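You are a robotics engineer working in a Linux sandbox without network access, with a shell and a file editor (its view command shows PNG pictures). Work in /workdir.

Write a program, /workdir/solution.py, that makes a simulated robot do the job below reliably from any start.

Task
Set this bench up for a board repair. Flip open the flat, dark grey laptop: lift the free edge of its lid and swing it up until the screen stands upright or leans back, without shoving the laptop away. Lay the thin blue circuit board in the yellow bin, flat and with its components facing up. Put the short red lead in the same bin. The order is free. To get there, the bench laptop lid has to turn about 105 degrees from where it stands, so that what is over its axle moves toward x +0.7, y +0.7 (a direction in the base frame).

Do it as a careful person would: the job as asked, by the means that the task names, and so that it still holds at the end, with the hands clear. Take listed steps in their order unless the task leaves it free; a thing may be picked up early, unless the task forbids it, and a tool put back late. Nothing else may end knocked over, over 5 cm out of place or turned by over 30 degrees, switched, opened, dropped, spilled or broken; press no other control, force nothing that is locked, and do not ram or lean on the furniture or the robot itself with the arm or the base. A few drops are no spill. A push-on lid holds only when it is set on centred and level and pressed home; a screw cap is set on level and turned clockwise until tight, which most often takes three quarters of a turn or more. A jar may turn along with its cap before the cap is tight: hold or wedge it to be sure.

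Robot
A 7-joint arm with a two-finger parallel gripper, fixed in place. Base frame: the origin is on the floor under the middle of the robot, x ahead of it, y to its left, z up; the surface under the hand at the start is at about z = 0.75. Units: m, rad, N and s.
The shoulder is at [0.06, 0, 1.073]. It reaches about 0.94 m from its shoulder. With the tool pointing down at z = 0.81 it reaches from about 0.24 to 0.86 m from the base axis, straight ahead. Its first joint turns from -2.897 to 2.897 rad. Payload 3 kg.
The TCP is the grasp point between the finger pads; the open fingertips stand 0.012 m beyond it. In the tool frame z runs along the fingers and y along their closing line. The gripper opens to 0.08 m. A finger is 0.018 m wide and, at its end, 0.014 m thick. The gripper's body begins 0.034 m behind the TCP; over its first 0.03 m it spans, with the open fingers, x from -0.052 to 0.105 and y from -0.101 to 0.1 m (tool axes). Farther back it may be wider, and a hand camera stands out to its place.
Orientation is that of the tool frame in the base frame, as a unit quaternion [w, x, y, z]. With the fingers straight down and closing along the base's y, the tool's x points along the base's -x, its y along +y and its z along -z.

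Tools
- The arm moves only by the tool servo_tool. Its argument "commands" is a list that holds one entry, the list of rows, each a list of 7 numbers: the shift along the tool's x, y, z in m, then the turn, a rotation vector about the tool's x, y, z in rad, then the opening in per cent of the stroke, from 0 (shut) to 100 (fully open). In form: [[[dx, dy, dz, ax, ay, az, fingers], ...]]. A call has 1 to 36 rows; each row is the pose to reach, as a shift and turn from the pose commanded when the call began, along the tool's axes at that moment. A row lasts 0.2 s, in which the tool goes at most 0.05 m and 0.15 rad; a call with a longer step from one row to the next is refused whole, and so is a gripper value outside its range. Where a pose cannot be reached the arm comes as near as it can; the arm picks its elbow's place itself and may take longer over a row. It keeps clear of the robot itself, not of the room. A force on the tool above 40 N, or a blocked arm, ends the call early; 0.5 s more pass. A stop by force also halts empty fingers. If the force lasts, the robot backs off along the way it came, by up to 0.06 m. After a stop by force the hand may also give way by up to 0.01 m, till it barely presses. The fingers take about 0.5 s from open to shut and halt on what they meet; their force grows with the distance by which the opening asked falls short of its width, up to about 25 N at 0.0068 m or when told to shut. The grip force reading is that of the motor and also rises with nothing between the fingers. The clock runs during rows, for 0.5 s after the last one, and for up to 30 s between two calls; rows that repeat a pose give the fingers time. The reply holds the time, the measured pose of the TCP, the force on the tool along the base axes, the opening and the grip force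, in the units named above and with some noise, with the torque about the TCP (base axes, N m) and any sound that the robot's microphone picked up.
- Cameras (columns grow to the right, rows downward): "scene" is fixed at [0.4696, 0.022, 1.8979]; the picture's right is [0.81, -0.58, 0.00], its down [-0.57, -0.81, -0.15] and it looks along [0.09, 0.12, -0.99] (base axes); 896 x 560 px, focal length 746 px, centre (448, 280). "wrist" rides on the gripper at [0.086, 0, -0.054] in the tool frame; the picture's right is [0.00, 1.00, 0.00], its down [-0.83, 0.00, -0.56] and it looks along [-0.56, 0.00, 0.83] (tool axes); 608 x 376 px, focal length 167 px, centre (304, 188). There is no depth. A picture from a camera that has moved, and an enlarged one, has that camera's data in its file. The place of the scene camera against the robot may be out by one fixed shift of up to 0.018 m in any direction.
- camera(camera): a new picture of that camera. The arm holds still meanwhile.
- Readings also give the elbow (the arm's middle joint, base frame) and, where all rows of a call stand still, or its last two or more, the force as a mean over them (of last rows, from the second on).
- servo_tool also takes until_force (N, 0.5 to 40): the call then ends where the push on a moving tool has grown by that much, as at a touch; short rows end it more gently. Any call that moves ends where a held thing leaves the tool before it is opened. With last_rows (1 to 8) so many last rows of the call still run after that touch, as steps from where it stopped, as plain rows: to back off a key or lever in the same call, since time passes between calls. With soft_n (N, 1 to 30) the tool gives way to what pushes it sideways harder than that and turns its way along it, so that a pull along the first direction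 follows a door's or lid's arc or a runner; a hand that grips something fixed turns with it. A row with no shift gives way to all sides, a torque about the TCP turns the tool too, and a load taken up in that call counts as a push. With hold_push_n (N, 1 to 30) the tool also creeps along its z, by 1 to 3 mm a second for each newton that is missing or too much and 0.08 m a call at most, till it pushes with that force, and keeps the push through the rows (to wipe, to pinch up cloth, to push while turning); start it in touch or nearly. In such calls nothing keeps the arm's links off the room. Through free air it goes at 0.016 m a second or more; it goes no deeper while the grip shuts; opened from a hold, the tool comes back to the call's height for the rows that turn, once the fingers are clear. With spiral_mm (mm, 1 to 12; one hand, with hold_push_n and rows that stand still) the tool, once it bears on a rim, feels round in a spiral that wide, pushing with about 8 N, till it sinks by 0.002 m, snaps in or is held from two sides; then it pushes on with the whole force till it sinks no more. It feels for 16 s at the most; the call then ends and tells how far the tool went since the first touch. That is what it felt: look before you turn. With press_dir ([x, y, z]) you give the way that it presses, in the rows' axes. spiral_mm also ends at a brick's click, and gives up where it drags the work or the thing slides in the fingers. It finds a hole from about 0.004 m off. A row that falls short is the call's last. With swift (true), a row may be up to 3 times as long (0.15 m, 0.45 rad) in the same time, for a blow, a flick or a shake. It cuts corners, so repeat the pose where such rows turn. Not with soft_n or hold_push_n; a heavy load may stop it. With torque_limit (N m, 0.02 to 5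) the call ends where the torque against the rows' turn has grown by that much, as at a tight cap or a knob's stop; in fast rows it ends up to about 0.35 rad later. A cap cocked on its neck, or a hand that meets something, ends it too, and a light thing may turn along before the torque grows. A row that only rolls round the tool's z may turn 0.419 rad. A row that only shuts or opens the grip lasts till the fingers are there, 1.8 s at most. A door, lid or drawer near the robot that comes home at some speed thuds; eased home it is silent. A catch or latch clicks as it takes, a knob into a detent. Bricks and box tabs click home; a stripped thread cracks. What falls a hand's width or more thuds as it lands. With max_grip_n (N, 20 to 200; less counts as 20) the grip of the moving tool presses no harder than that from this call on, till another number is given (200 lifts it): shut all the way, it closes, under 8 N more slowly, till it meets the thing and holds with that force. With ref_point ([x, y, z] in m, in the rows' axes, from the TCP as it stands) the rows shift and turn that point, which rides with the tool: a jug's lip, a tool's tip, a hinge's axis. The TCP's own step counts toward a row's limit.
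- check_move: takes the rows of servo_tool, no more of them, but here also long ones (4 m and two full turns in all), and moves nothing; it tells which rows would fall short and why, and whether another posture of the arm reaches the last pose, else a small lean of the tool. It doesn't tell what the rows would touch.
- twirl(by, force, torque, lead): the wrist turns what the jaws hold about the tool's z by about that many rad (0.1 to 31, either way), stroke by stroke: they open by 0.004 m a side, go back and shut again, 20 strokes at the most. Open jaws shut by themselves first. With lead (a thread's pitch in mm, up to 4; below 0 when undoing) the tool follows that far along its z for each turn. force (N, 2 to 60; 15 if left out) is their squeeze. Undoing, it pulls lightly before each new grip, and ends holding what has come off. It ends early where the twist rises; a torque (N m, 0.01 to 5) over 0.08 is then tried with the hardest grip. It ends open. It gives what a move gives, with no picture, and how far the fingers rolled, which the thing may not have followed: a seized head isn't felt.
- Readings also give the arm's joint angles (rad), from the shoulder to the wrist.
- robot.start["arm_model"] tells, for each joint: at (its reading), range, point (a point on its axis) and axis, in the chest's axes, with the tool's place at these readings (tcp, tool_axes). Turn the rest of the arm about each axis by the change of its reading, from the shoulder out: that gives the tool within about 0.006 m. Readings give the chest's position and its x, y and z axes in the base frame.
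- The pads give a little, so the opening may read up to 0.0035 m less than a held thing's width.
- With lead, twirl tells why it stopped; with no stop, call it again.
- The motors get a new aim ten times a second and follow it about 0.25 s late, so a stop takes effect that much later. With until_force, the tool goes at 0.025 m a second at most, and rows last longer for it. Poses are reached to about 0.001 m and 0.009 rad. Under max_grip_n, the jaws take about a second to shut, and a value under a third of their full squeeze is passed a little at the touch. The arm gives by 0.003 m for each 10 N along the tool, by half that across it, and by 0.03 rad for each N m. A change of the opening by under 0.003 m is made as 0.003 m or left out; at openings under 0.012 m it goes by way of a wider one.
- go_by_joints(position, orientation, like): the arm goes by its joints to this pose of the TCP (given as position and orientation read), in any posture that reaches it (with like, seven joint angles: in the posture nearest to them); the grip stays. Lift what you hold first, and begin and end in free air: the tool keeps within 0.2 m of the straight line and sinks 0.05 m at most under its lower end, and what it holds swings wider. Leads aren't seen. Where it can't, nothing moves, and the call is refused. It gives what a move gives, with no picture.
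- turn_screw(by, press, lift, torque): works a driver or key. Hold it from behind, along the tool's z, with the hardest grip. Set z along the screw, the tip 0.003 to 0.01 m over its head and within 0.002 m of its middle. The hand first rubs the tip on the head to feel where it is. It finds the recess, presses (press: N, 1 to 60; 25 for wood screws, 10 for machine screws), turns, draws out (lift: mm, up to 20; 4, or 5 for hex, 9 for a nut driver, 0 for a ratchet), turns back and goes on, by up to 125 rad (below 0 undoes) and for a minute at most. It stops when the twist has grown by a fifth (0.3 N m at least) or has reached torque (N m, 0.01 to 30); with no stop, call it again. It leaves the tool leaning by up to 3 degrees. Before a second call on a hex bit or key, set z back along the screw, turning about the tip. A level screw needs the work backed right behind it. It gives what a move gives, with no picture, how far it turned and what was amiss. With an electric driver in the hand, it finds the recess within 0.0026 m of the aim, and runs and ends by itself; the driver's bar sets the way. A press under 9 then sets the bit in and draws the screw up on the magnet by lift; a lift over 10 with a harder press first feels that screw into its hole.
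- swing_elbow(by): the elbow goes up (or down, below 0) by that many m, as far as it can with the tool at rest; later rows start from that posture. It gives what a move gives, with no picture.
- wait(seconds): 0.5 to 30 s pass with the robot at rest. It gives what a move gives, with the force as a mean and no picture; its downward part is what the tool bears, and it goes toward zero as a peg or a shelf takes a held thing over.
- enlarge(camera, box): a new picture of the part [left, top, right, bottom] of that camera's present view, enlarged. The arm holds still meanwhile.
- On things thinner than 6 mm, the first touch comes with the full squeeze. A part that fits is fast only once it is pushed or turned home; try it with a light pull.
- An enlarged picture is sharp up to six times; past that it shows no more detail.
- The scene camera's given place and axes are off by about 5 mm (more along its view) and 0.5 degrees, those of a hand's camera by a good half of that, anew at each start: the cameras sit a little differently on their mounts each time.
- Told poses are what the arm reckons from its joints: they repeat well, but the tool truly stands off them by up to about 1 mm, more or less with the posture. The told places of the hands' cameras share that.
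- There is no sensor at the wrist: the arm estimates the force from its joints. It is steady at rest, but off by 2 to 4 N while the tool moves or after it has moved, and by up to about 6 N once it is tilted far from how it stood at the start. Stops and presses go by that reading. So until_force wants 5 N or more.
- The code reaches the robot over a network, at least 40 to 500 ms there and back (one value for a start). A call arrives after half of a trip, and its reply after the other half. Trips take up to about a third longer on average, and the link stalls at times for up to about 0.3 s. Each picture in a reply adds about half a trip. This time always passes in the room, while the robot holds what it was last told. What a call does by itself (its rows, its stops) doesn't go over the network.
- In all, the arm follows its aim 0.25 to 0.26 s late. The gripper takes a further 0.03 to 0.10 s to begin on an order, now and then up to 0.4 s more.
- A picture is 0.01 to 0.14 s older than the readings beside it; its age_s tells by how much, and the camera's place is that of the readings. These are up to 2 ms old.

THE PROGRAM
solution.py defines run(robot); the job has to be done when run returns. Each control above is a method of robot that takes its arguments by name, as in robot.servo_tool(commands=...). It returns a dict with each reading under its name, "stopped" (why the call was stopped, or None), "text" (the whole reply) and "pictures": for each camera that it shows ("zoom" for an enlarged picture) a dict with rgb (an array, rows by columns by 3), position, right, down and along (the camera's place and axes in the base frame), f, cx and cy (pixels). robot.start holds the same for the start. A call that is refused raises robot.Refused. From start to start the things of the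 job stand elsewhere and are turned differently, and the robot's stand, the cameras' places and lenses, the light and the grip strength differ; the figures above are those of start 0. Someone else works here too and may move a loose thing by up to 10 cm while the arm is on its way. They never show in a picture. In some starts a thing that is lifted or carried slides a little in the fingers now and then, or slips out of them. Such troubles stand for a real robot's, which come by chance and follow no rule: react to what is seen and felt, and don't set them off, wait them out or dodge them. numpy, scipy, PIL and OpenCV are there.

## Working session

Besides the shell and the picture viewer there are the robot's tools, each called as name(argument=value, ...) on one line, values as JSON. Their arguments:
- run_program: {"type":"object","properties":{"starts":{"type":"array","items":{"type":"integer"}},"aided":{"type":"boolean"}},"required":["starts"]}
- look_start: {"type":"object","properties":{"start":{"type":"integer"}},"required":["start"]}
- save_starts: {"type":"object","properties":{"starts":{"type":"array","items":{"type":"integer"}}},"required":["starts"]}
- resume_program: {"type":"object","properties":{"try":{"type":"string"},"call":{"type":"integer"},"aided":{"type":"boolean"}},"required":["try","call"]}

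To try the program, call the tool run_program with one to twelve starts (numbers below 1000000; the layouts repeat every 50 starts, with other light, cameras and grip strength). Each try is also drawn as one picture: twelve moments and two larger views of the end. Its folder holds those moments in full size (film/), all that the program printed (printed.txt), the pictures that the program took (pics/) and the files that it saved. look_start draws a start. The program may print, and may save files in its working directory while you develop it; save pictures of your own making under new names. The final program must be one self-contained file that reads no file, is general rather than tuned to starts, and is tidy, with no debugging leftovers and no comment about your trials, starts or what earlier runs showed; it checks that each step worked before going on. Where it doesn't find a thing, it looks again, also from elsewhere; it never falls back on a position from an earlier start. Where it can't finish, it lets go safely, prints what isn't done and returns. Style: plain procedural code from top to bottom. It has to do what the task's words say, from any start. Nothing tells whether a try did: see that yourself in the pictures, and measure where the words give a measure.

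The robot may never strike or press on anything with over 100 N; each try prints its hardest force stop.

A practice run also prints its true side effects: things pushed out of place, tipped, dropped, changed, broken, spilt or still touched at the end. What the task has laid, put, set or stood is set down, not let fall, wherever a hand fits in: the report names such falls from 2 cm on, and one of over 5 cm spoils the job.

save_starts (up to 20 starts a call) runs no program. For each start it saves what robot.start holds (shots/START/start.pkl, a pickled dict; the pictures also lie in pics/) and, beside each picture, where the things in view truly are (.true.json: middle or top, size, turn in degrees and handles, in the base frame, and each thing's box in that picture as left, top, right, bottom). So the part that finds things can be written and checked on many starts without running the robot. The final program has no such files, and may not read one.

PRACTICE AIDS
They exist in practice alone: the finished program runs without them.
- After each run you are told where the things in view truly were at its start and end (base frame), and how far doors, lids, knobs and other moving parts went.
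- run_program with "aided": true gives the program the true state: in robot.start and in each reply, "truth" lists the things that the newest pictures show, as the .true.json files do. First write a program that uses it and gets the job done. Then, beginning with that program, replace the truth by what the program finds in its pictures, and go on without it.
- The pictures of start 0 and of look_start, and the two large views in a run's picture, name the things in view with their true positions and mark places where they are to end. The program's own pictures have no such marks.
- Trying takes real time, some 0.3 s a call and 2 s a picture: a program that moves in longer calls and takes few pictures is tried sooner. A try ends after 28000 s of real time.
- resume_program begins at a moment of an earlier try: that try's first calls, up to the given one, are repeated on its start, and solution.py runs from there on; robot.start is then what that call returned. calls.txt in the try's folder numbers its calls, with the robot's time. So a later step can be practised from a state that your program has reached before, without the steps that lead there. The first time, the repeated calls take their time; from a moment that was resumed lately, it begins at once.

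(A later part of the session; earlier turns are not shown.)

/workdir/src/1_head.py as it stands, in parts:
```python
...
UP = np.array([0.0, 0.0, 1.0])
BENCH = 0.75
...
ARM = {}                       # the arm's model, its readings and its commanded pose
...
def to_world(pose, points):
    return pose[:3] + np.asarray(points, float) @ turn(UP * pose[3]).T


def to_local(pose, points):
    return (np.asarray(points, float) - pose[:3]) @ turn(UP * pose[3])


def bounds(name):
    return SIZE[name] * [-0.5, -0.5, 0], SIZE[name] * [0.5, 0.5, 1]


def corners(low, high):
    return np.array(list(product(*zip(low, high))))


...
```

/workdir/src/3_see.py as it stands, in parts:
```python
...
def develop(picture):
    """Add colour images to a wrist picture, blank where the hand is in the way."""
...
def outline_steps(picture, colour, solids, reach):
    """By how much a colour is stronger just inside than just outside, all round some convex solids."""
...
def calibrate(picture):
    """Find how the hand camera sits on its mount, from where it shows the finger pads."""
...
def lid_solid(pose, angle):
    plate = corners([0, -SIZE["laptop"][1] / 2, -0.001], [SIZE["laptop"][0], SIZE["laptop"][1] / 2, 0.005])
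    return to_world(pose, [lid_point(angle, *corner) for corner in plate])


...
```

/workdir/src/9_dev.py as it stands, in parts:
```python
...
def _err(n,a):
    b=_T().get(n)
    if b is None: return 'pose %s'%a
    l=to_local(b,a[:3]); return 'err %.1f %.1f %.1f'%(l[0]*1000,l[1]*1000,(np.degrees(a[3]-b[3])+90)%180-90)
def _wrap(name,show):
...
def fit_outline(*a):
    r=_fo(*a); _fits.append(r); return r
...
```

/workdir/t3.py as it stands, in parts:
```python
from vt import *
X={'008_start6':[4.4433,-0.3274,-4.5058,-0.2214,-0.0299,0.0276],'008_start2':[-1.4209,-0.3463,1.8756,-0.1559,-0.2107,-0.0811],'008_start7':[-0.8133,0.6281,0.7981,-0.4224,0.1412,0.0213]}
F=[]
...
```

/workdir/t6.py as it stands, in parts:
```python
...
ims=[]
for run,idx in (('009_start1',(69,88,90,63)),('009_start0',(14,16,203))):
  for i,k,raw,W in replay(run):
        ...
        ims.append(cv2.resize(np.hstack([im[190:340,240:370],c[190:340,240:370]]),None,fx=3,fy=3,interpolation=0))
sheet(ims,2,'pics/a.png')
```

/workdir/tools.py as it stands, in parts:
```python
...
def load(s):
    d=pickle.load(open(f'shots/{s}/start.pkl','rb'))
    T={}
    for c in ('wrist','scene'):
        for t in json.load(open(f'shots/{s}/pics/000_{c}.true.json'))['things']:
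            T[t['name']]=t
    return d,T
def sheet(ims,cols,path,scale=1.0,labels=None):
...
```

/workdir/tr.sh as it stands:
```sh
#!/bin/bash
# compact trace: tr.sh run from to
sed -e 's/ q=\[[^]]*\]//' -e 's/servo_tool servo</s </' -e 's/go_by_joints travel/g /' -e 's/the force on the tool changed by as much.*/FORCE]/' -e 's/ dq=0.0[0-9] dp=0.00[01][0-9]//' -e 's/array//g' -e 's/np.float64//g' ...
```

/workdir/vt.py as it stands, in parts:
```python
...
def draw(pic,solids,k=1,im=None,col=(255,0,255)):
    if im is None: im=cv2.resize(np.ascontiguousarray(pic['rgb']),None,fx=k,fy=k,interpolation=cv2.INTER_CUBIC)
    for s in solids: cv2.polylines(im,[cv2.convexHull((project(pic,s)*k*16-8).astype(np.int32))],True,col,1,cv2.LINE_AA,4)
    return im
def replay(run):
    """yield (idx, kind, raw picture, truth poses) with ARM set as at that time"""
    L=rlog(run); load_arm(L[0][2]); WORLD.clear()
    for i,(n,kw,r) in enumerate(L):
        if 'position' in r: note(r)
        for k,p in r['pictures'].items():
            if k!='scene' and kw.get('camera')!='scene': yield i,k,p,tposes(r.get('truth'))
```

```bash
cd /workdir && cat runs/009_start2/printed.txt | head -30; ./tr.sh 009_start2 | grep -v "camera look" | cut -c1-190 | sed -n 1,110p
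```

```text
Not done: the board is not seen lying in the bin.
Setback: it found no way there; nothing moved
Setback: it found no way there; nothing moved
Setback: it found no way there; nothing moved
Setback: it found no way there; nothing moved
Setback: it found no way there; nothing moved
Setback: it found no way there; nothing moved
Setback: it found no way there; nothing moved
Setback: it found no way there; nothing moved
Setback: it found no way there; nothing moved
Setback: it found no way there; nothing moved
Not done: the lead is not seen lying in the bin.
Not done: the laptop is not open.
   # calibrate [-0.0015  0.0004  0.001 ] 0.85 (0.3s)
   # locate bin True err -0.5 0.1 0.8 share 0.99 z=0.44 (1.1s)
1 g <look_at<survey t=2.9 p=[0.5359, -0.2492, 1.0502] F=[-2.1, -0.5, -0.8] op=0.08
   # locate bin True err 0.1 -0.5 -0.2 share 0.99 z=0.30 (1.1s)
   # locate laptop True err 0.3 -1.4 -0.1 share 0.95 z=0.30 (0.2s)
   # locate board True err -2.3 -0.7 -1.1 share 0.76 z=0.30 (0.3s)
   # locate lead True err 2.6 -2.0 0.7 share 0.93 z=0.30 (0.7s)
   # find_clutter edge [ 0.3962 -0.249   0.75   -0.0037] [(([ 0.228, -0.788]), ([ 0.42 , -0.472])), (([0.264, 0.58 ]), ([0.356, 0.716])), (([0.392, 0.46 ]), ([0.496, 0.832]))] (0.0s)
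3 g <look_at<find<stow t=7.1 p=[0.4956, -0.3758, 0.9699] F=[0.2, 0.8, 0.4] op=0.08
   # locate bin True err -0.6 -2.3 -1.1 share 0.96 z=0.22 (1.1s)
   # locate board True err -1.7 -0.5 -0.8 share 0.76 z=0.22 (0.3s)
   # plan_grasp board {'place': ([ 0.417 , -0.3716,  0.7623]), 'opening': 0.08, 'fit': np.True_} [-0.0693  0.0083 -0.9976] (0.0s)
5 g <hover_over<pick_up<stow t=10.2 p=[0.4172, -0.3715, 0.8319] F=[-0.8, 0.1, 0.1] op=0.08
   # locate board True err -0.2 -0.3 -0.5 share 0.79 z=0.08 (0.2s)
7 s <move<hover_over<pick_up t=12.1 p=[0.4172, -0.3718, 0.7824] F=[0.2, 0.6, 0.4] op=0.08
   # settle board err -51.9 67.8 -1.5 share 0.07 gap 4.5
9 s <move<hover_over<pick_up t=13.6 p=[0.4166, -0.3715, 0.8323] F=[-0.8, 1.9, -2.2] op=0.08
   # plan_grasp board {'place': ([ 0.4186, -0.3717,  0.7623]), 'opening': 0.08, 'fit': np.True_} [-0.0693  0.0078 -0.9976] (0.0s)
10 s <move<travel<hover_over t=14.5 p=[0.4183, -0.3714, 0.8323] F=[-0.8, 1.4, 0.2] op=0.08
   # locate board True err 0.3 -1.0 -0.4 share 0.78 z=0.08 (0.2s)
   # plan_grasp board {'place': ([ 0.4599, -0.443 ,  0.7623]), 'opening': 0.08, 'fit': np.True_} [-0.0692  0.009  -0.9976] (0.0s)
12 g <hover_over<pick_up<stow t=16.6 p=[0.4595, -0.4433, 0.8321] F=[-0.8, 3.6, 0.4] op=0.08
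   # locate board True err 0.4 0.1 -0.0 share 0.76 z=0.08 (0.2s)
14 s <move<hover_over<pick_up t=18.5 p=[0.46, -0.4433, 0.7823] F=[-0.7, 0.4, 1.2] op=0.08
   # settle board err 0.8 -0.2 0.1 share 0.81 gap 1.4
16 s <move<pick_up<stow t=20.4 p=[0.4596, -0.4431, 0.7675] F=[-0.9, 2.5, -0.4] op=0.08
17 s <feel<pick_up<stow t=22.8 p=[0.4598, -0.4434, 0.7632] F=[-1.7, 1.9, 1.6] op=0.08 [stopped: stopped in row 8: FORCE]
18 s <move<pick_up<stow t=23.7 p=[0.4598, -0.4434, 0.7632] F=[-1.7, 2.0, 1.7] op=0.08
19 s <set_grip<pick_up<stow t=25.2 p=[0.4598, -0.4434, 0.7631] F=[-1.5, 1.8, 1.5] op=0.0691
20 s <move<pick_up<stow t=27.1 p=[0.4599, -0.4427, 0.832] F=[-0.2, 0.8, -1.9] op=0.0691
   # check_hold moved 0.0012 fit (([0.0004, 0.0138]), (0.8877551020408163)) load centre [-0.0326  0.      0.0097] true [-0.0316  0.0008  0.0038] tilt 0 (0.3s)
   # plan_set_down h=inf None None (51.6s)
22 g <lay_on_bench<stow t=58.4 p=[0.454, -0.457, 0.8317] F=[0.1, 0.9, -0.4] op=0.0691
23 s <move<lay_on_bench<stow t=60.1 p=[0.4542, -0.4574, 0.7676] F=[-0.9, 1.2, -0.9] op=0.0691
24 s <feel<lay_on_bench<stow t=62.3 p=[0.4538, -0.457, 0.763] F=[-1.1, 1.8, 2.7] op=0.0691
25 s <set_grip<let_go<lay_on_bench t=63.8 p=[0.454, -0.4576, 0.7628] F=[-1.2, 0.9, 3.5] op=0.0798
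26 s <move<lay_on_bench<stow t=65.3 p=[0.4539, -0.4568, 0.8316] F=[-0.6, 0.9, -0.4] op=0.08
27 g <look_at<find<stow t=66.6 p=[0.4955, -0.4614, 0.9706] F=[-1.7, 1.4, -2.7] op=0.08
   # locate bin True err 1.7 0.7 0.2 share 0.99 z=0.22 (1.0s)
   # locate board True err -1.4 -0.2 -0.4 share 0.76 z=0.22 (0.3s)
   # plan_grasp board {'place': ([ 0.4524, -0.457 ,  0.7623]), 'opening': 0.08, 'fit': np.True_} [-0.0692  0.0089 -0.9976] (0.0s)
29 g <hover_over<pick_up<stow t=69.4 p=[0.453, -0.4572, 0.8327] F=[-1.1, 1.3, 0.7] op=0.08
   # locate board True err -0.5 -0.1 -0.0 share 0.79 z=0.08 (0.2s)
31 s <move<hover_over<pick_up t=71.5 p=[0.4523, -0.4571, 0.7817] F=[-1.5, 1.4, -0.3] op=0.08
   # settle board err 0.4 0.1 -0.0 share 0.81 gap 2.0
33 s <move<pick_up<stow t=73.3 p=[0.4522, -0.4571, 0.7673] F=[-1.7, 1.0, 0.0] op=0.08
34 s <feel<pick_up<stow t=75.7 p=[0.4519, -0.4576, 0.7632] F=[-0.3, 1.6, 0.2] op=0.08 [stopped: stopped in row 8: FORCE]
35 s <move<pick_up<stow t=76.6 p=[0.4519, -0.4576, 0.7632] F=[-0.3, 1.5, -0.1] op=0.08
36 s <set_grip<pick_up<stow t=78.1 p=[0.4525, -0.4568, 0.7631] F=[0.2, 0.9, 1.4] op=0.0691
37 s <move<pick_up<stow t=80.0 p=[0.4525, -0.4563, 0.8318] F=[0.0, 1.1, 0.2] op=0.0691
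   # check_hold moved 0.0022 fit (([0.0016, 0.0176]), (0.875)) load centre [-0.0338  0.      0.0098] true [-0.0331  0.0005  0.0044] tilt 0 (0.3s)
   # plan_set_down h=inf None None (52.0s)
39 s <move<travel<lay_on_bench t=111.3 p=[0.4545, -0.4539, 0.8324] F=[-0.6, -0.6, -1.8] op=0.0691
40 s <move<lay_on_bench<stow t=113.0 p=[0.4548, -0.4536, 0.7672] F=[-0.5, 1.5, -0.8] op=0.0691
41 s <feel<lay_on_bench<stow t=115.4 p=[0.4543, -0.4535, 0.7633] F=[-0.3, 1.4, -0.3] op=0.0691 [stopped: stopped in row 7: FORCE]
42 s <set_grip<let_go<lay_on_bench t=117.0 p=[0.4543, -0.4535, 0.7633] F=[-0.5, 1.3, -0.2] op=0.08
43 s <move<lay_on_bench<stow t=118.6 p=[0.4538, -0.4539, 0.8319] F=[-2.9, -0.7, 0.0] op=0.08
44 g <look_at<find<stow t=120.0 p=[0.4953, -0.458, 0.9703] F=[0.6, 1.8, 0.1] op=0.08
   # locate bin True err 1.4 0.6 0.6 share 0.99 z=0.22 (1.0s)
   # locate board True err -0.7 -0.8 -0.2 share 0.75 z=0.22 (0.2s)
   # plan_grasp board {'place': ([ 0.455 , -0.4538,  0.7623]), 'opening': 0.08, 'fit': np.True_} [-0.0692  0.0087 -0.9976] (0.0s)
46 g <hover_over<pick_up<stow t=122.8 p=[0.4549, -0.4534, 0.8321] F=[0.0, 0.3, -1.3] op=0.08
   # locate board True err 0.2 -0.4 0.1 share 0.79 z=0.08 (0.2s)
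48 s <move<hover_over<pick_up t=124.7 p=[0.4549, -0.4541, 0.783] F=[0.3, 1.3, 0.5] op=0.08
   # settle board err 1.0 -0.5 0.2 share 0.82 gap 2.1
50 s <move<pick_up<stow t=126.6 p=[0.4548, -0.4539, 0.7675] F=[0.5, 2.0, 0.2] op=0.08
51 s <feel<pick_up<stow t=128.9 p=[0.4547, -0.454, 0.7631] F=[-0.3, 0.3, 1.2] op=0.0798 [stopped: stopped in row 8: FORCE]
52 s <move<pick_up<stow t=129.8 p=[0.4547, -0.4541, 0.7631] F=[-0.4, 0.5, 1.2] op=0.0798
53 s <set_grip<pick_up<stow t=131.3 p=[0.4549, -0.4544, 0.763] F=[0.0, 0.5, 2.9] op=0.0691
54 s <move<pick_up<stow t=133.2 p=[0.4549, -0.4536, 0.8318] F=[-2.2, 3.2, -0.3] op=0.0691
   # check_hold moved 0.0027 fit (([0.0019, 0.0217]), (0.8762886597938144)) load centre [-0.0341 -0.      0.0099] true [-0.0326  0.0008  0.0037] tilt 0 (0.2s)
   # plan_set_down h=inf None None (52.5s)
56 s <move<travel<lay_on_bench t=164.5 p=[0.4549, -0.4537, 0.8323] F=[-1.7, 2.4, -0.3] op=0.0691
57 s <move<lay_on_bench<stow t=166.2 p=[0.4544, -0.4542, 0.7673] F=[-0.8, 1.5, 0.3] op=0.0691
58 s <feel<lay_on_bench<stow t=168.7 p=[0.4543, -0.4544, 0.763] F=[-1.9, 0.8, 1.1] op=0.0691 [stopped: stopped in row 7: FORCE]
59 s <set_grip<let_go<lay_on_bench t=170.2 p=[0.4543, -0.4545, 0.763] F=[-1.6, 0.9, 0.9] op=0.08
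60 s <move<lay_on_bench<stow t=171.7 p=[0.4546, -0.4538, 0.8318] F=[-0.7, 1.4, -0.8] op=0.08
61 g <look_at<find<stow t=173.8 p=[0.4957, -0.4585, 0.9694] F=[0.2, 1.7, -1.3] op=0.08
   # locate bin True err 1.2 0.6 0.4 share 0.99 z=0.22 (1.0s)
   # locate board True err -1.4 -0.4 0.2 share 0.76 z=0.22 (0.2s)
   # plan_grasp board {'place': ([ 0.4543, -0.4545,  0.7623]), 'opening': 0.08, 'fit': np.True_} [-0.0693  0.0083 -0.9976] (0.0s)
63 g <hover_over<pick_up<stow t=176.6 p=[0.4545, -0.4547, 0.8318] F=[1.3, 0.8, 0.3] op=0.08
   # locate board True err -0.6 -0.1 0.3 share 0.79 z=0.08 (0.2s)
65 s <move<hover_over<pick_up t=179.3 p=[0.4538, -0.4544, 0.7822] F=[-0.8, 1.1, 1.0] op=0.08
   # settle board err 0.2 -0.2 0.3 share 0.82 gap 1.7
67 s <move<pick_up<stow t=181.2 p=[0.4539, -0.4547, 0.7674] F=[-2.0, 1.3, 0.8] op=0.08
68 s <feel<pick_up<stow t=183.7 p=[0.454, -0.4547, 0.7631] F=[-0.5, 2.0, 0.8] op=0.08 [stopped: stopped in row 9: FORCE]
69 s <move<pick_up<stow t=184.7 p=[0.454, -0.4548, 0.7631] F=[-0.7, 2.1, 0.8] op=0.08
70 s <set_grip<pick_up<stow t=186.2 p=[0.4541, -0.4548, 0.7631] F=[-0.8, 2.7, 0.3] op=0.0691
71 s <move<pick_up<stow t=188.1 p=[0.4545, -0.4537, 0.8321] F=[-0.8, 1.1, -1.1] op=0.0691
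   # check_hold moved 0.0022 fit (([0.0015, 0.0185]), (0.8958333333333334)) load centre [-0.0337 -0.      0.0098] true [-0.0331  0.0006  0.0047] tilt 0 (0.3s)
   # plan_set_down h=inf None None (52.8s)
73 s <move<travel<lay_on_bench t=219.3 p=[0.4545, -0.4538, 0.8319] F=[-0.8, 1.0, -1.0] op=0.0691
74 s <move<lay_on_bench<stow t=221.1 p=[0.4547, -0.4544, 0.7674] F=[-0.9, 1.3, -1.0] op=0.0691
75 s <feel<lay_on_bench<stow t=223.6 p=[0.4544, -0.4543, 0.7632] F=[-2.1, 1.3, 0.8] op=0.0691 [stopped: stopped in row 7: FORCE]
76 s <set_grip<let_go<lay_on_bench t=225.1 p=[0.4544, -0.4543, 0.7632] F=[-2.1, 1.6, 0.3] op=0.08
77 s <move<lay_on_bench<stow t=226.6 p=[0.4541, -0.4544, 0.8323] F=[-0.1, 0.6, 0.6] op=0.08
78 g <look_at<find<stow t=227.9 p=[0.4955, -0.4577, 0.9707] F=[-0.7, 1.1, -1.8] op=0.08
   # locate bin True err 1.0 1.6 0.5 share 0.99 z=0.22 (1.0s)
   # locate board True err -0.9 -0.5 -0.9 share 0.76 z=0.22 (0.2s)
   # plan_grasp board {'place': ([ 0.4549, -0.4546,  0.7623]), 'opening': 0.08, 'fit': np.True_} [-0.0693  0.0084 -0.9976] (0.0s)
80 g <hover_over<pick_up<stow t=230.6 p=[0.4546, -0.4546, 0.8321] F=[-1.1, 1.4, 0.9] op=0.08
   # locate board True err 0.2 -0.2 -0.7 share 0.79 z=0.08 (0.2s)
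82 s <move<hover_over<pick_up t=232.6 p=[0.4548, -0.4546, 0.7823] F=[-0.1, 0.7, -0.1] op=0.08
   # settle board err 0.9 -0.3 -0.7 share 0.82 gap 1.9
84 s <move<pick_up<stow t=234.5 p=[0.4546, -0.4546, 0.7676] F=[0.6, 2.1, -0.3] op=0.08
85 s <feel<pick_up<stow t=236.8 p=[0.4547, -0.4545, 0.7633] F=[-1.2, 1.0, 1.1] op=0.0798 [stopped: stopped in row 8: FORCE]
86 s <move<pick_up<stow t=237.7 p=[0.4543, -0.4549, 0.7634] F=[-1.1, 0.5, -0.6] op=0.08
87 s <set_grip<pick_up<stow t=239.2 p=[0.4545, -0.4547, 0.7634] F=[-0.7, 0.6, -0.3] op=0.0691
88 s <move<pick_up<stow t=241.1 p=[0.4544, -0.4546, 0.8319] F=[-1.2, 1.1, 0.0] op=0.0691
```

```bash
cd /workdir && ls runs/009_start2 runs/009_start2/film; ./tr.sh 009_start2 150 400 | grep -v "camera look" | cut -c1-190 | sed -n 1,60p; grep -E "^(17[0-9]|16[5-9]) " runs/009_start2/trace.txt | cut -c1-250
```

```text
runs/009_start2:
calls.txt
film
film.png
log.pkl
pics
printed.txt
solution.py
trace.txt

runs/009_start2/film:
00_0s.png
01_18s.png
02_64s.png
03_111s.png
04_133s.png
05_184s.png
06_272s.png
07_345s.png
08_435s.png
09_571s.png
10_670s.png
11_767s.png
150 s <move<hover_over<pick_up t=448.5 p=[0.4544, -0.4546, 0.7824] F=[-1.1, 1.5, -0.4] op=0.08
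   # settle board err 0.1 -0.4 -0.1 share 0.82 gap 1.9
152 s <move<pick_up<stow t=450.4 p=[0.4542, -0.4544, 0.7667] F=[-2.1, 1.6, 0.4] op=0.08
153 s <feel<pick_up<stow t=452.8 p=[0.4539, -0.4544, 0.7632] F=[-0.5, 1.8, 1.0] op=0.0798 [stopped: stopped in row 8: FORCE]
154 s <move<pick_up<stow t=453.7 p=[0.4543, -0.4545, 0.7632] F=[0.7, 1.3, 1.1] op=0.0798
155 s <set_grip<pick_up<stow t=455.2 p=[0.454, -0.4545, 0.7632] F=[-0.4, 0.6, 0.3] op=0.0691
156 s <move<pick_up<stow t=457.1 p=[0.4545, -0.4537, 0.8324] F=[-1.2, 1.1, -0.8] op=0.0691
   # check_hold moved 0.0016 fit (([0.0005, 0.0182]), (0.8979591836734694)) load centre [-0.0327  0.      0.0099] true [-0.0322 -0.0001  0.0052] tilt 0 (0.2s)
   # plan_set_down h=inf None None (53.4s)
158 s <move<travel<lay_on_bench t=488.4 p=[0.4543, -0.4545, 0.8318] F=[-1.7, 0.9, -0.7] op=0.0691
159 s <move<lay_on_bench<stow t=490.1 p=[0.4543, -0.4548, 0.7675] F=[-0.1, 1.1, 0.4] op=0.0691
160 s <feel<lay_on_bench<stow t=492.6 p=[0.4539, -0.4551, 0.7632] F=[1.7, 2.3, 0.5] op=0.0691 [stopped: stopped in row 7: FORCE]
161 s <set_grip<let_go<lay_on_bench t=493.9 p=[0.4538, -0.4551, 0.7631] F=[1.7, 2.2, 0.4] op=0.08
162 s <move<lay_on_bench<stow t=495.4 p=[0.4549, -0.4543, 0.8321] F=[-1.1, 1.9, -0.9] op=0.08
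163 g <look_at<find<stow t=496.7 p=[0.4954, -0.458, 0.9709] F=[-1.3, 2.4, -0.5] op=0.08
   # locate bin True err 0.9 0.7 0.5 share 0.99 z=0.22 (1.1s)
   # locate board True err -1.1 0.1 -0.3 share 0.75 z=0.22 (0.2s)
   # plan_grasp board {'place': ([ 0.4538, -0.4548,  0.7623]), 'opening': 0.08, 'fit': np.True_} [-0.0692  0.0089 -0.9976] (0.0s)
165 g <hover_over<pick_up<stow t=499.7 p=[0.4539, -0.4549, 0.8326] F=[-1.1, 0.6, 1.1] op=0.08
   # locate board True err 0.3 0.3 0.1 share 0.78 z=0.08 (0.2s)
167 s <move<hover_over<pick_up t=501.6 p=[0.4541, -0.4549, 0.7825] F=[0.1, 1.2, -0.2] op=0.08
   # settle board err 0.8 -0.1 -0.2 share 0.82 gap 1.9
169 s <move<pick_up<stow t=503.5 p=[0.454, -0.4549, 0.7673] F=[-1.1, 0.3, 0.3] op=0.08
170 s <feel<pick_up<stow t=505.9 p=[0.454, -0.4549, 0.763] F=[-2.2, 1.8, 1.4] op=0.0798 [stopped: stopped in row 8: FORCE]
171 s <move<pick_up<stow t=506.8 p=[0.454, -0.4551, 0.7631] F=[-2.0, 1.7, 1.1] op=0.08
172 s <set_grip<pick_up<stow t=508.8 p=[0.4536, -0.4552, 0.763] F=[-2.2, 2.6, 3.8] op=0.069
173 s <move<pick_up<stow t=510.8 p=[0.4531, -0.454, 0.8322] F=[-1.3, 0.3, -1.0] op=0.069
   # check_hold moved 0.0025 fit (([0.0019, 0.0195]), (0.8865979381443299)) load centre [-0.0341  0.      0.0099] true [-0.0336  0.0002  0.0049] tilt 0 (0.3s)
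   # plan_set_down h=inf None None (55.2s)
175 s <move<travel<lay_on_bench t=542.0 p=[0.4541, -0.4533, 0.8319] F=[-2.1, 1.1, -1.9] op=0.069
176 s <move<lay_on_bench<stow t=543.8 p=[0.454, -0.4538, 0.7671] F=[-2.2, 1.8, -0.6] op=0.069
177 s <feel<lay_on_bench<stow t=546.1 p=[0.454, -0.4539, 0.7631] F=[-0.5, 2.0, 0.5] op=0.069 [stopped: stopped in row 7: FORCE]
178 s <set_grip<let_go<lay_on_bench t=547.7 p=[0.454, -0.4539, 0.7631] F=[-0.6, 1.6, 0.1] op=0.08
179 s <move<lay_on_bench<stow t=549.2 p=[0.454, -0.4538, 0.8317] F=[-1.6, 2.8, -0.4] op=0.08
180 g <look_at<find<stow t=551.9 p=[0.6878, -0.4711, 0.9696] F=[-0.2, 1.0, -0.4] op=0.08
   # locate lead True err 0.9 -1.1 0.4 share 0.94 z=0.22 (0.4s)
   # plan_grasp lead {'place': ([ 0.7467, -0.518 ,  0.7625]), 'opening': (0.05177005012087606), 'fit': False} [ 0.2452 -0.5647 -0.788 ] (14.4s)
182 s <set_grip<hover_over<pick_up t=568.5 p=[0.6877, -0.4714, 0.9698] F=[-0.3, 0.9, -0.5] op=0.052
183 g <hover_over<pick_up<stow t=570.5 p=[0.587, -0.4711, 0.9695] F=[0.8, 2.1, -1.0] op=0.052
184 g <hover_over<pick_up<stow t=573.2 p=[0.7468, -0.5183, 0.8322] F=[-1.5, -0.4, -1.2] op=0.052
   # locate lead True err -0.6 0.2 0.1 share 0.90 z=0.08 (0.3s)
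   # plan_grasp lead {'place': ([ 0.7484, -0.5169,  0.7625]), 'opening': (0.05177005012087606), 'fit': False} [ 0.2424 -0.5659 -0.788 ] (16.1s)
186 s <move<travel<hover_over t=591.0 p=[0.7481, -0.5168, 0.8325] F=[0.1, -0.5, -2.1] op=0.052
   # locate lead True err -0.4 0.3 0.2 share 0.90 z=0.08 (0.3s)
188 s <move<hover_over<pick_up t=593.0 p=[0.7488, -0.5167, 0.7836] F=[-1.4, -0.1, 0.0] op=0.052
   # settle lead err 0.3 -0.0 0.2 share 0.84 gap 1.1
190 s <move<pick_up<stow t=594.9 p=[0.7484, -0.5167, 0.7677] F=[-0.6, -0.3, 0.1] op=0.052
191 s <feel<pick_up<stow t=597.1 p=[0.7487, -0.5168, 0.7654] F=[-1.0, 0.0, -1.3] op=0.052 [stopped: stopped in row 7: FORCE]
192 s <move<pick_up<stow t=598.0 p=[0.7487, -0.5169, 0.7655] F=[-0.6, -0.6, -1.8] op=0.052
193 s <set_grip<pick_up<stow t=599.8 p=[0.7483, -0.5171, 0.7656] F=[-0.8, 0.7, -1.3] op=0.0094
194 s <move<pick_up<stow t=601.7 p=[0.748, -0.5168, 0.8319] F=[-0.7, 0.3, -1.2] op=0.0094
   # check_hold moved 0.0000 fit None load centre [-0.0008  0.      0.009 ] true [0.0001 0.0001 0.0126] tilt 5 (0.0s)
196 s <back_off t=603.3 p=[0.7483, -0.5171, 0.8397] F=[-0.4, 1.3, -1.2] op=0.0094
197 s <back_off t=604.7 p=[0.7484, -0.5168, 0.8409] F=[-0.7, 1.4, -1.9] op=0.0094
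198 s <set_grip<open_laptop t=609.5 p=[0.7484, -0.5168, 0.8409] F=[-0.6, 1.4, -1.7] op=0.08
199 g <look_at<measure_laptop<open_laptop t=611.3 p=[0.6684, -0.5161, 0.942] F=[0.6, 0.5, -1.6] op=0.08
200 g <look_at<measure_laptop<open_laptop t=614.4 p=[0.5434, -0.2113, 1.0502] F=[-1.0, 1.1, 0.3] op=0.08
   # fit_laptop err -1.6 -1.2 -0.4 lid -1.0/-0.0 share 0.96 (0.2s)
   # locate laptop True err -0.6 -2.2 -0.3 share 0.95 z=0.30 (0.2s)
   # plan_stance -1 [50. 30.] (0.5s)
165 go_by_joints travel<hover_over<pick_up<stow cpu=490 t=499.7 p=[0.4539, -0.4549, 0.8326] F=[-1.1, 0.6, 1.1] op=0.08 q=[-0.82, 0.53, -0.04, 1.98, -0.04, 0.69, -0.69] dq=0.04 dp=0.0003
166 camera look<hover_over<pick_up<stow cpu=490
167 servo_tool servo<move<hover_over<pick_up cpu=490 t=501.6 p=[0.4541, -0.4549, 0.7825] F=[0.1, 1.2, -0.2] op=0.08 q=[-0.84, 0.64, -0.01, 1.96, -0.06, 0.6, -0.67]
168 camera look<hover_over<pick_up<stow cpu=490
169 servo_tool servo<move<pick_up<stow cpu=490 t=503.5 p=[0.454, -0.4549, 0.7673] F=[-1.1, 0.3, 0.3] op=0.08 q=[-0.84, 0.67, -0.01, 1.95, -0.06, 0.58, -0.67]
170 servo_tool servo<feel<pick_up<stow cpu=490 t=505.9 p=[0.454, -0.4549, 0.763] F=[-2.2, 1.8, 1.4] op=0.0798 q=[-0.84, 0.68, -0.02, 1.94, -0.06, 0.57, -0.67] [stopped: stopped in row 8: the force on the tool changed by as much as was asked; the comm
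171 servo_tool servo<move<pick_up<stow cpu=490 t=506.8 p=[0.454, -0.4551, 0.7631] F=[-2.0, 1.7, 1.1] op=0.08 q=[-0.84, 0.68, -0.02, 1.94, -0.06, 0.57, -0.67]
172 servo_tool servo<set_grip<pick_up<stow cpu=490 t=508.8 p=[0.4536, -0.4552, 0.763] F=[-2.2, 2.6, 3.8] op=0.069 q=[-0.83, 0.68, -0.02, 1.94, -0.07, 0.57, -0.66]
173 servo_tool servo<move<pick_up<stow cpu=490 t=510.8 p=[0.4531, -0.454, 0.8322] F=[-1.3, 0.3, -1.0] op=0.069 q=[-0.83, 0.53, -0.02, 1.98, -0.06, 0.68, -0.67]
174 camera look<pick_up<stow<persist cpu=490
175 servo_tool servo<move<travel<lay_on_bench cpu=546 t=542.0 p=[0.4541, -0.4533, 0.8319] F=[-2.1, 1.1, -1.9] op=0.069 q=[-0.83, 0.53, -0.02, 1.98, -0.06, 0.68, -0.67]
176 servo_tool servo<move<lay_on_bench<stow cpu=546 t=543.8 p=[0.454, -0.4538, 0.7671] F=[-2.2, 1.8, -0.6] op=0.069 q=[-0.83, 0.67, -0.02, 1.95, -0.06, 0.57, -0.66]
177 servo_tool servo<feel<lay_on_bench<stow cpu=546 t=546.1 p=[0.454, -0.4539, 0.7631] F=[-0.5, 2.0, 0.5] op=0.069 q=[-0.83, 0.68, -0.02, 1.95, -0.06, 0.57, -0.67] [stopped: stopped in row 7: the force on the tool changed by as much as was asked; the
178 servo_tool servo<set_grip<let_go<lay_on_bench cpu=546 t=547.7 p=[0.454, -0.4539, 0.7631] F=[-0.6, 1.6, 0.1] op=0.08 q=[-0.83, 0.68, -0.02, 1.95, -0.06, 0.57, -0.67]
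179 servo_tool servo<move<lay_on_bench<stow cpu=546 t=549.2 p=[0.454, -0.4538, 0.8317] F=[-1.6, 2.8, -0.4] op=0.08 q=[-0.82, 0.53, -0.02, 1.98, -0.06, 0.68, -0.68]
```

View /workdir/start0/pics/000_wrist.png

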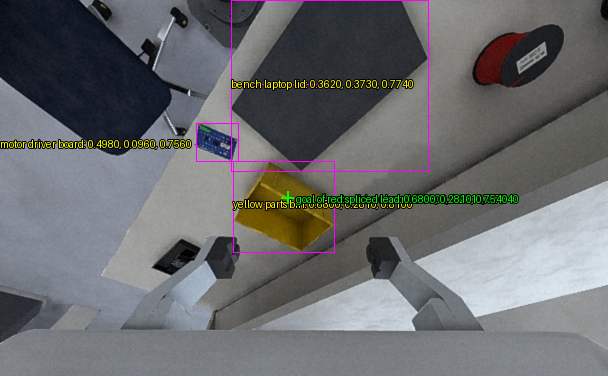

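```bash
cd /workdir && sed -n 190,215p runs/009_start2/calls.txt | cut -c1-300; grep -E "^(19[3-9]) " runs/009_start2/trace.txt | cut -c1-250; python3 -c "
from tools import *
d,T=load(2)
print(d['arm_model']['range']); print(list(T))
for k,v in T.items(): print(k,{a:b for a,b in v.items() if a!='name'})
"; nproc
```

```text
190 594.9 s servo_tool
191 597.1 s servo_tool
192 598.0 s servo_tool
193 599.8 s servo_tool
194 601.7 s servo_tool
195 601.9 s camera
196 603.3 s servo_tool
197 604.7 s servo_tool
198 609.5 s servo_tool
199 611.3 s go_by_joints
200 614.4 s go_by_joints
201 614.6 s camera
202 617.6 s go_by_joints
203 617.8 s camera
204 619.7 s servo_tool
205 622.1 s servo_tool
206 623.2 s servo_tool
207 628.5 s servo_tool
208 631.2 s servo_tool
209 633.1 s servo_tool
210 634.9 s go_by_joints
211 635.1 s camera
212 638.1 s go_by_joints
213 638.4 s camera
214 640.2 s servo_tool
215 642.7 s servo_tool
193 servo_tool servo<set_grip<pick_up<stow cpu=578 t=599.8 p=[0.7483, -0.5171, 0.7656] F=[-0.8, 0.7, -1.3] op=0.0094 q=[-0.63, 1.34, -0.01, 0.87, -0.75, 0.46, -2.01]
194 servo_tool servo<move<pick_up<stow cpu=578 t=601.7 p=[0.748, -0.5168, 0.8319] F=[-0.7, 0.3, -1.2] op=0.0094 q=[-0.63, 1.16, 0.0, 1.02, -0.74, 0.48, -2.03]
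195 camera look<pick_up<stow<persist cpu=578
196 servo_tool servo<back_off<persist<run cpu=578 t=603.3 p=[0.7483, -0.5171, 0.8397] F=[-0.4, 1.3, -1.2] op=0.0094 q=[-0.64, 1.14, 0.01, 1.04, -0.74, 0.48, -2.03]
197 servo_tool servo<back_off<persist<run cpu=578 t=604.7 p=[0.7484, -0.5168, 0.8409] F=[-0.7, 1.4, -1.9] op=0.0094 q=[-0.63, 1.14, 0.01, 1.04, -0.74, 0.48, -2.03]
198 servo_tool servo<set_grip<open_laptop<persist cpu=580 t=609.5 p=[0.7484, -0.5168, 0.8409] F=[-0.6, 1.4, -1.7] op=0.08 q=[-0.63, 1.14, 0.01, 1.04, -0.74, 0.48, -2.03]
199 go_by_joints travel<look_at<measure_laptop<open_laptop cpu=580 t=611.3 p=[0.6684, -0.5161, 0.942] F=[0.6, 0.5, -1.6] op=0.08 q=[-0.71, 0.72, 0.0, 1.53, -0.79, 0.39, -2.02] dq=0.01 dp=0.0007
[[-2.86234, 2.86234], [-1.72788, 1.72788], [-2.86234, 2.86234], [0.10472, 3.03687], [-2.86234, 2.86234], [-0.57596, 3.12414], [-3.64774, 2.07694]]
['bench laptop lid', 'motor driver board', 'yellow parts bin 901', 'red spliced lead']
bench laptop lid {'centre': [0.624, 0.04, 0.774], 'handles': [[0.514, 0.04, 0.774]], 'moves': 'turns', 'axis': [0.0, 1.0, 0.0], 'pivot': [0.739, 0.04, 0.772], 'now': -0.0, 'shut_open': [0.0, 125.0], 'box': [437, 190, 633, 365]}
motor driver board {'centre': [0.45, -0.375, 0.756], 'size': [0.1, 0.07, 0.013], 'yaw': -6.0, 'tilt': 0, 'foot_top_z': [0.75, 0.763], 'box': [306, 301, 357, 357]}
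yellow parts bin 901 {'top': [0.784, -0.25, 0.754], 'size': [0.136, 0.216], 'yaw': -82.0}
red spliced lead {'centre': [0.75, -0.522, 0.755], 'size': [0.13, 0.01, 0.01], 'yaw': -107.0, 'tilt': 0, 'foot_top_z': [0.75, 0.76], 'box': [320, 482, 387, 511]}
2
```

View /workdir/runs/009_start2/film.png

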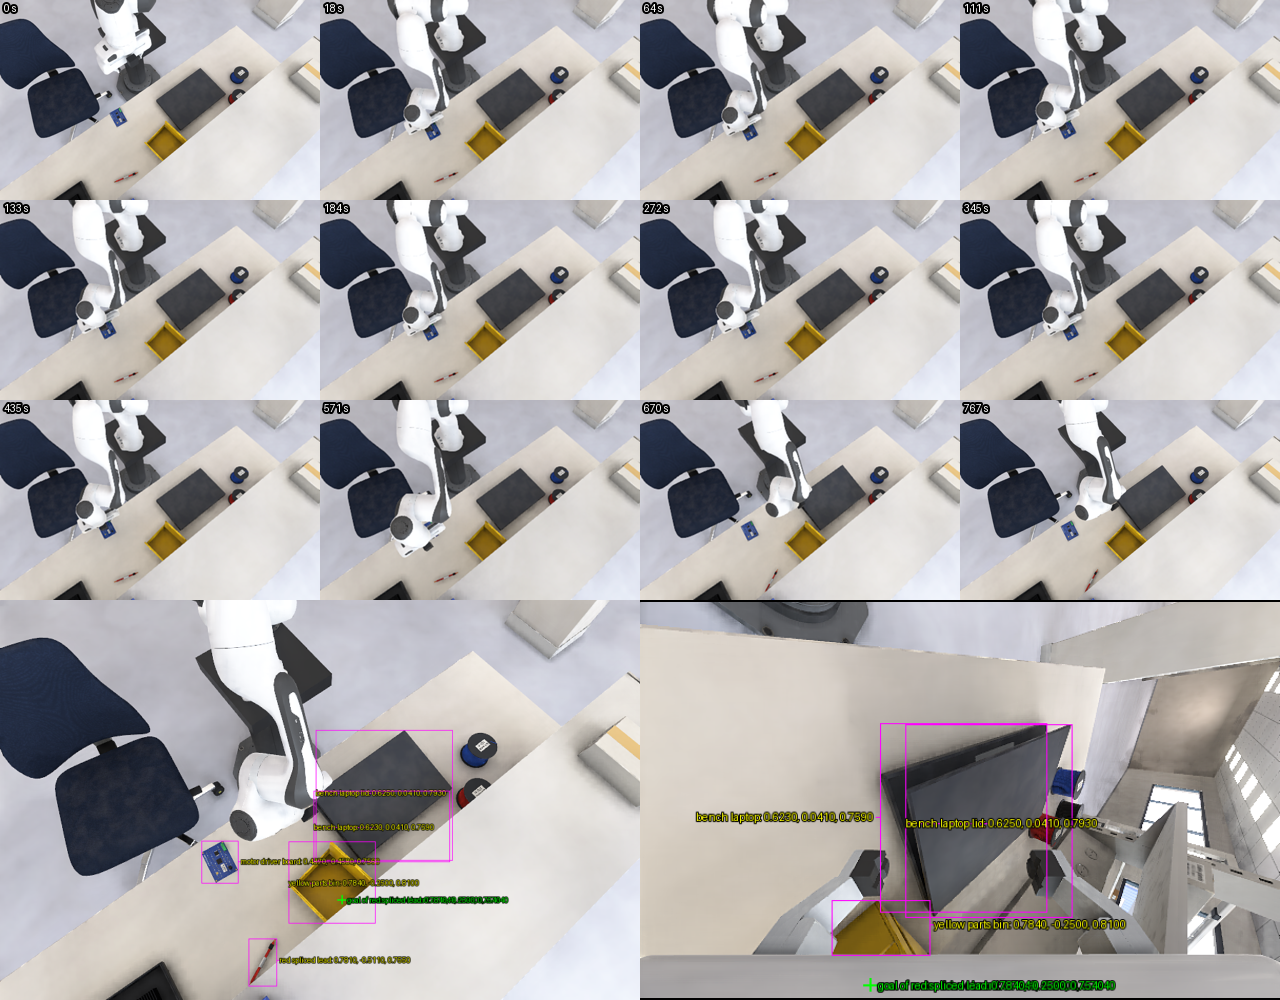

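```bash
cd /workdir && cat > t7.py <<'EOF'
from vt import *
def err(a,b):
    l=to_local(b,a[:3]); return '%.1f %.1f %.1f'%(l[0]*1000,l[1]*1000,(np.degrees(a[3]-b[3])+90)%180-90)
def fit_all(picture,pose):
    base = corners(bounds("laptop")[0], bounds("laptop")[1] - 0.009 * UP)
    def solids_of(numbers):
        moved = pose + np.insert(numbers[:3], 2, 0)
        return [to_world(moved, base), lid_solid(moved, numbers[3])]
    angles=np.radians(np.arange(0,126,1.5))
    sc=np.array([np.tanh(4*outline_steps(picture,'dark',solids_of(np.r_[0.,0,0,a]),5)).mean() for a in angles])
    pk=[i for i in np.argsort(-sc) if sc[i]==sc[max(0,i-2):i+3].max()][:4]
    return [(angles[i],sc[i],*fit_outline(picture,'dark',solids_of,np.r_[0,0,0,angles[i]],[0.008,0.008,0.04,0.04])) for i in pk]
for run,sel in (('008_start2',None),('009_start0',None),('009_start1',None),('009_start2',None)):
    seen=0
    for i,k,p,T in replay(run):
        if k!='wrist': continue
        if i==0: calibrate(p); continue
        if 'lid' not in T or T['lid']<0.02: continue
        seen+=1
        if seen>8: break
        pic=develop(p); t=time.time()
        F=fit_all(pic,T['laptop']+[0.002,-0.002,0,0.005])
        print(run,i,'z %.2f'%(ARM['place'][2]-BENCH),'true %.1f'%np.degrees(T['lid']),' | '.join('%.0f(%.2f)->%.1f s%.2f d%.0f'%(np.degrees(a),s,np.degrees(n[3]),sh,1000*np.linalg.norm(n[:2])) for a,s,n,sh in F),'%.1fs'%(time.time()-t))
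EOF
python3 t7.py
```

```text
008_start2 104 z 0.20 true 14.1 12(0.83)->13.2 s0.95 d5 | 27(0.65)->24.5 s0.71 d8 | 48(0.63)->50.6 s0.66 d8 | 82(0.53)->83.4 s0.56 d7 0.6s
008_start2 106 z 0.30 true 14.1 14(0.82)->13.3 s0.93 d3 | 0(0.71)->-7.7 s0.81 d4 | 6(0.70)->5.7 s0.75 d5 | 40(0.62)->40.7 s0.67 d4 0.6s
008_start2 109 z 0.09 true 14.1 14(0.76)->13.8 s0.85 d6 | 21(0.75)->21.1 s0.84 d6 | 94(0.61)->93.2 s0.66 d6 | 108(0.61)->109.0 s0.65 d6 0.6s
008_start2 112 z 0.21 true 57.2 114(0.34)->110.8 s0.30 d8 | 57(0.30)->56.6 s0.38 d4 | 44(0.10)->28.2 s0.22 d68 | 34(0.09)->33.9 s0.12 d6 0.6s
008_start2 114 z 0.24 true 81.7 81(0.24)->81.6 s0.31 d6 | 90(0.10)->84.1 s0.22 d16 | 3(0.02)->3.1 s0.02 d0 | 10(0.02)->9.8 s0.01 d2 0.5s
008_start2 116 z 0.24 true 102.3 102(0.20)->102.4 s0.22 d7 | 87(0.04)->86.2 s0.08 d6 | 93(0.01)->93.7 s0.02 d2 | 4(0.01)->4.5 s0.01 d0 0.5s
008_start2 119 z 0.30 true 102.3 48(0.75)->47.4 s0.79 d3 | 68(0.67)->67.4 s0.69 d2 | 57(0.66)->57.1 s0.68 d3 | 63(0.66)->63.5 s0.70 d3 0.6s
008_start2 121 z 0.30 true 102.3 102(0.86)->102.6 s0.92 d2 | 53(0.67)->52.5 s0.66 d1 | 0(0.63)->-5.5 s0.74 d1 | 36(0.61)->35.8 s0.63 d1 0.6s
009_start0 153 z 0.30 true 9.4 9(0.98)->8.7 s0.98 d4 | 46(0.64)->46.9 s0.67 d4 | 72(0.58)->71.4 s0.57 d6 | 64(0.47)->65.1 s0.48 d5 0.6s
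009_start0 155 z 0.11 true 9.4 9(0.84)->9.2 s0.98 d5 | 0(0.73)->-5.8 s0.86 d5 | 22(0.58)->22.1 s0.69 d5 | 38(0.56)->37.3 s0.60 d5 0.6s
009_start0 163 z 0.30 true 9.5 9(0.98)->8.9 s0.98 d4 | 46(0.64)->46.9 s0.67 d5 | 72(0.58)->71.5 s0.59 d4 | 64(0.47)->64.9 s0.49 d4 0.6s
009_start0 165 z 0.11 true 9.5 9(0.84)->9.4 s0.98 d5 | 0(0.74)->-5.9 s0.86 d4 | 22(0.58)->22.1 s0.69 d5 | 38(0.57)->37.3 s0.60 d5 0.6s
009_start0 173 z 0.30 true 10.4 10(0.98)->9.8 s0.97 d5 | 3(0.85)->-1.4 s0.83 d4 | 46(0.64)->46.9 s0.67 d5 | 72(0.57)->71.4 s0.58 d5 0.6s
009_start0 175 z 0.12 true 10.4 10(0.82)->10.4 s0.98 d5 | 0(0.74)->-5.8 s0.86 d5 | 22(0.57)->22.0 s0.68 d5 | 38(0.56)->37.6 s0.62 d5 0.6s
009_start0 183 z 0.30 true 10.0 10(0.98)->9.4 s0.98 d5 | 3(0.86)->-1.4 s0.83 d4 | 46(0.64)->47.1 s0.67 d5 | 72(0.58)->71.8 s0.59 d5 0.6s
009_start0 185 z 0.11 true 10.0 9(0.82)->9.6 s0.96 d5 | 0(0.74)->-2.7 s0.81 d5 | 22(0.58)->21.9 s0.70 d5 | 38(0.57)->37.2 s0.61 d5 0.6s
009_start1 131 z 0.30 true 9.5 9(0.97)->8.8 s0.96 d4 | 30(0.70)->29.8 s0.71 d4 | 46(0.65)->47.0 s0.67 d4 | 72(0.60)->71.9 s0.61 d5 0.6s
009_start1 133 z 0.12 true 9.5 9(0.88)->9.2 s0.98 d4 | 22(0.62)->21.8 s0.70 d4 | 38(0.55)->37.6 s0.62 d4 | 50(0.54)->49.8 s0.59 d4 0.6s
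009_start1 141 z 0.30 true 9.4 9(0.97)->8.8 s0.97 d4 | 46(0.64)->46.9 s0.66 d5 | 72(0.60)->71.8 s0.60 d5 | 66(0.45)->65.4 s0.47 d5 0.6s
009_start1 143 z 0.11 true 9.4 9(0.87)->9.1 s0.98 d4 | 22(0.61)->21.7 s0.70 d4 | 38(0.56)->37.5 s0.61 d4 | 50(0.55)->49.5 s0.57 d4 0.6s
009_start1 151 z 0.30 true 10.7 10(0.97)->10.1 s0.97 d4 | 46(0.64)->47.0 s0.67 d5 | 72(0.61)->71.9 s0.61 d5 | 66(0.47)->65.6 s0.47 d4 0.6s
009_start1 153 z 0.12 true 10.7 10(0.87)->10.4 s0.98 d4 | 0(0.77)->-5.9 s0.86 d4 | 22(0.62)->21.9 s0.72 d4 | 38(0.56)->37.7 s0.61 d4 0.6s
009_start1 161 z 0.30 true 10.1 10(0.96)->9.6 s0.97 d4 | 48(0.64)->47.0 s0.67 d4 | 72(0.58)->71.9 s0.61 d4 | 66(0.47)->64.5 s0.48 d4 0.6s
009_start1 163 z 0.12 true 10.1 10(0.86)->9.9 s0.98 d4 | 0(0.77)->-2.5 s0.81 d4 | 22(0.63)->21.8 s0.71 d4 | 38(0.57)->37.6 s0.60 d4 0.5s
009_start2 211 z 0.30 true 9.5 9(0.88)->8.3 s0.92 d4 | 0(0.73)->-1.4 s0.80 d4 | 45(0.65)->44.6 s0.70 d5 | 68(0.60)->67.1 s0.58 d4 0.6s
009_start2 213 z 0.12 true 9.5 9(0.65)->9.1 s0.89 d4 | 0(0.62)->-5.8 s0.84 d4 | 36(0.58)->37.1 s0.60 d4 | 27(0.50)->27.3 s0.61 d4 0.6s
009_start2 221 z 0.30 true 9.5 9(0.89)->8.5 s0.92 d4 | 2(0.74)->-1.4 s0.80 d4 | 44(0.66)->44.8 s0.68 d5 | 68(0.60)->67.0 s0.59 d4 0.6s
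009_start2 223 z 0.12 true 9.5 9(0.63)->9.1 s0.89 d4 | 0(0.61)->-5.9 s0.84 d4 | 36(0.58)->36.9 s0.62 d4 | 27(0.51)->27.2 s0.59 d4 0.6s
009_start2 231 z 0.30 true 10.8 10(0.88)->9.8 s0.92 d4 | 2(0.74)->-1.4 s0.81 d4 | 44(0.66)->44.1 s0.69 d5 | 68(0.60)->67.1 s0.60 d5 0.5s
009_start2 233 z 0.12 true 10.8 10(0.60)->10.4 s0.88 d4 | 0(0.60)->-5.8 s0.83 d4 | 36(0.57)->36.8 s0.62 d4 | 27(0.51)->27.1 s0.61 d4 0.6s
009_start2 241 z 0.30 true 10.1 9(0.88)->8.8 s0.92 d5 | 2(0.75)->-1.4 s0.81 d4 | 44(0.66)->44.6 s0.67 d5 | 68(0.60)->66.9 s0.59 d4 0.6s
009_start2 243 z 0.12 true 10.1 9(0.62)->9.6 s0.90 d4 | 0(0.59)->-5.9 s0.84 d4 | 36(0.57)->36.7 s0.62 d5 | 27(0.50)->27.2 s0.61 d4 0.6s
```

```bash
cd /workdir && cat > t8.py <<'EOF'
from vt import *
ims=[]
for i,k,p,T in replay('008_start2'):
    if k!='wrist': continue
    if i==0: calibrate(p); continue
    if i in (119,121):
        pic=develop(p); base = corners(bounds("laptop")[0], bounds("laptop")[1] - 0.009 * UP)
        print(to_local(T['laptop'],ARM['place']))
        ims.append(draw(pic,[to_world(T['laptop'],base),lid_solid(T['laptop'],T['lid'])]))
for i,k,p,T in replay('009_start2'):
    if k!='wrist': continue
    if i==0: calibrate(p); continue
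    if i in (211,):
        pic=develop(p); print(to_local(T['laptop'],ARM['place']))
        ims.append(draw(pic,[to_world(T['laptop'],base),lid_solid(T['laptop'],T['lid'])]))
        ims.append(draw(pic,[to_world(T['laptop'],base),lid_solid(T['laptop'],np.radians(105))]))
sheet(ims,2,'pics/a.png')
EOF
python3 t8.py
```

```text
[-0.1472 -0.0061  0.3   ]
[-0.1353 -0.2992  0.3005]
[-0.082  -0.2512  0.3004]
```

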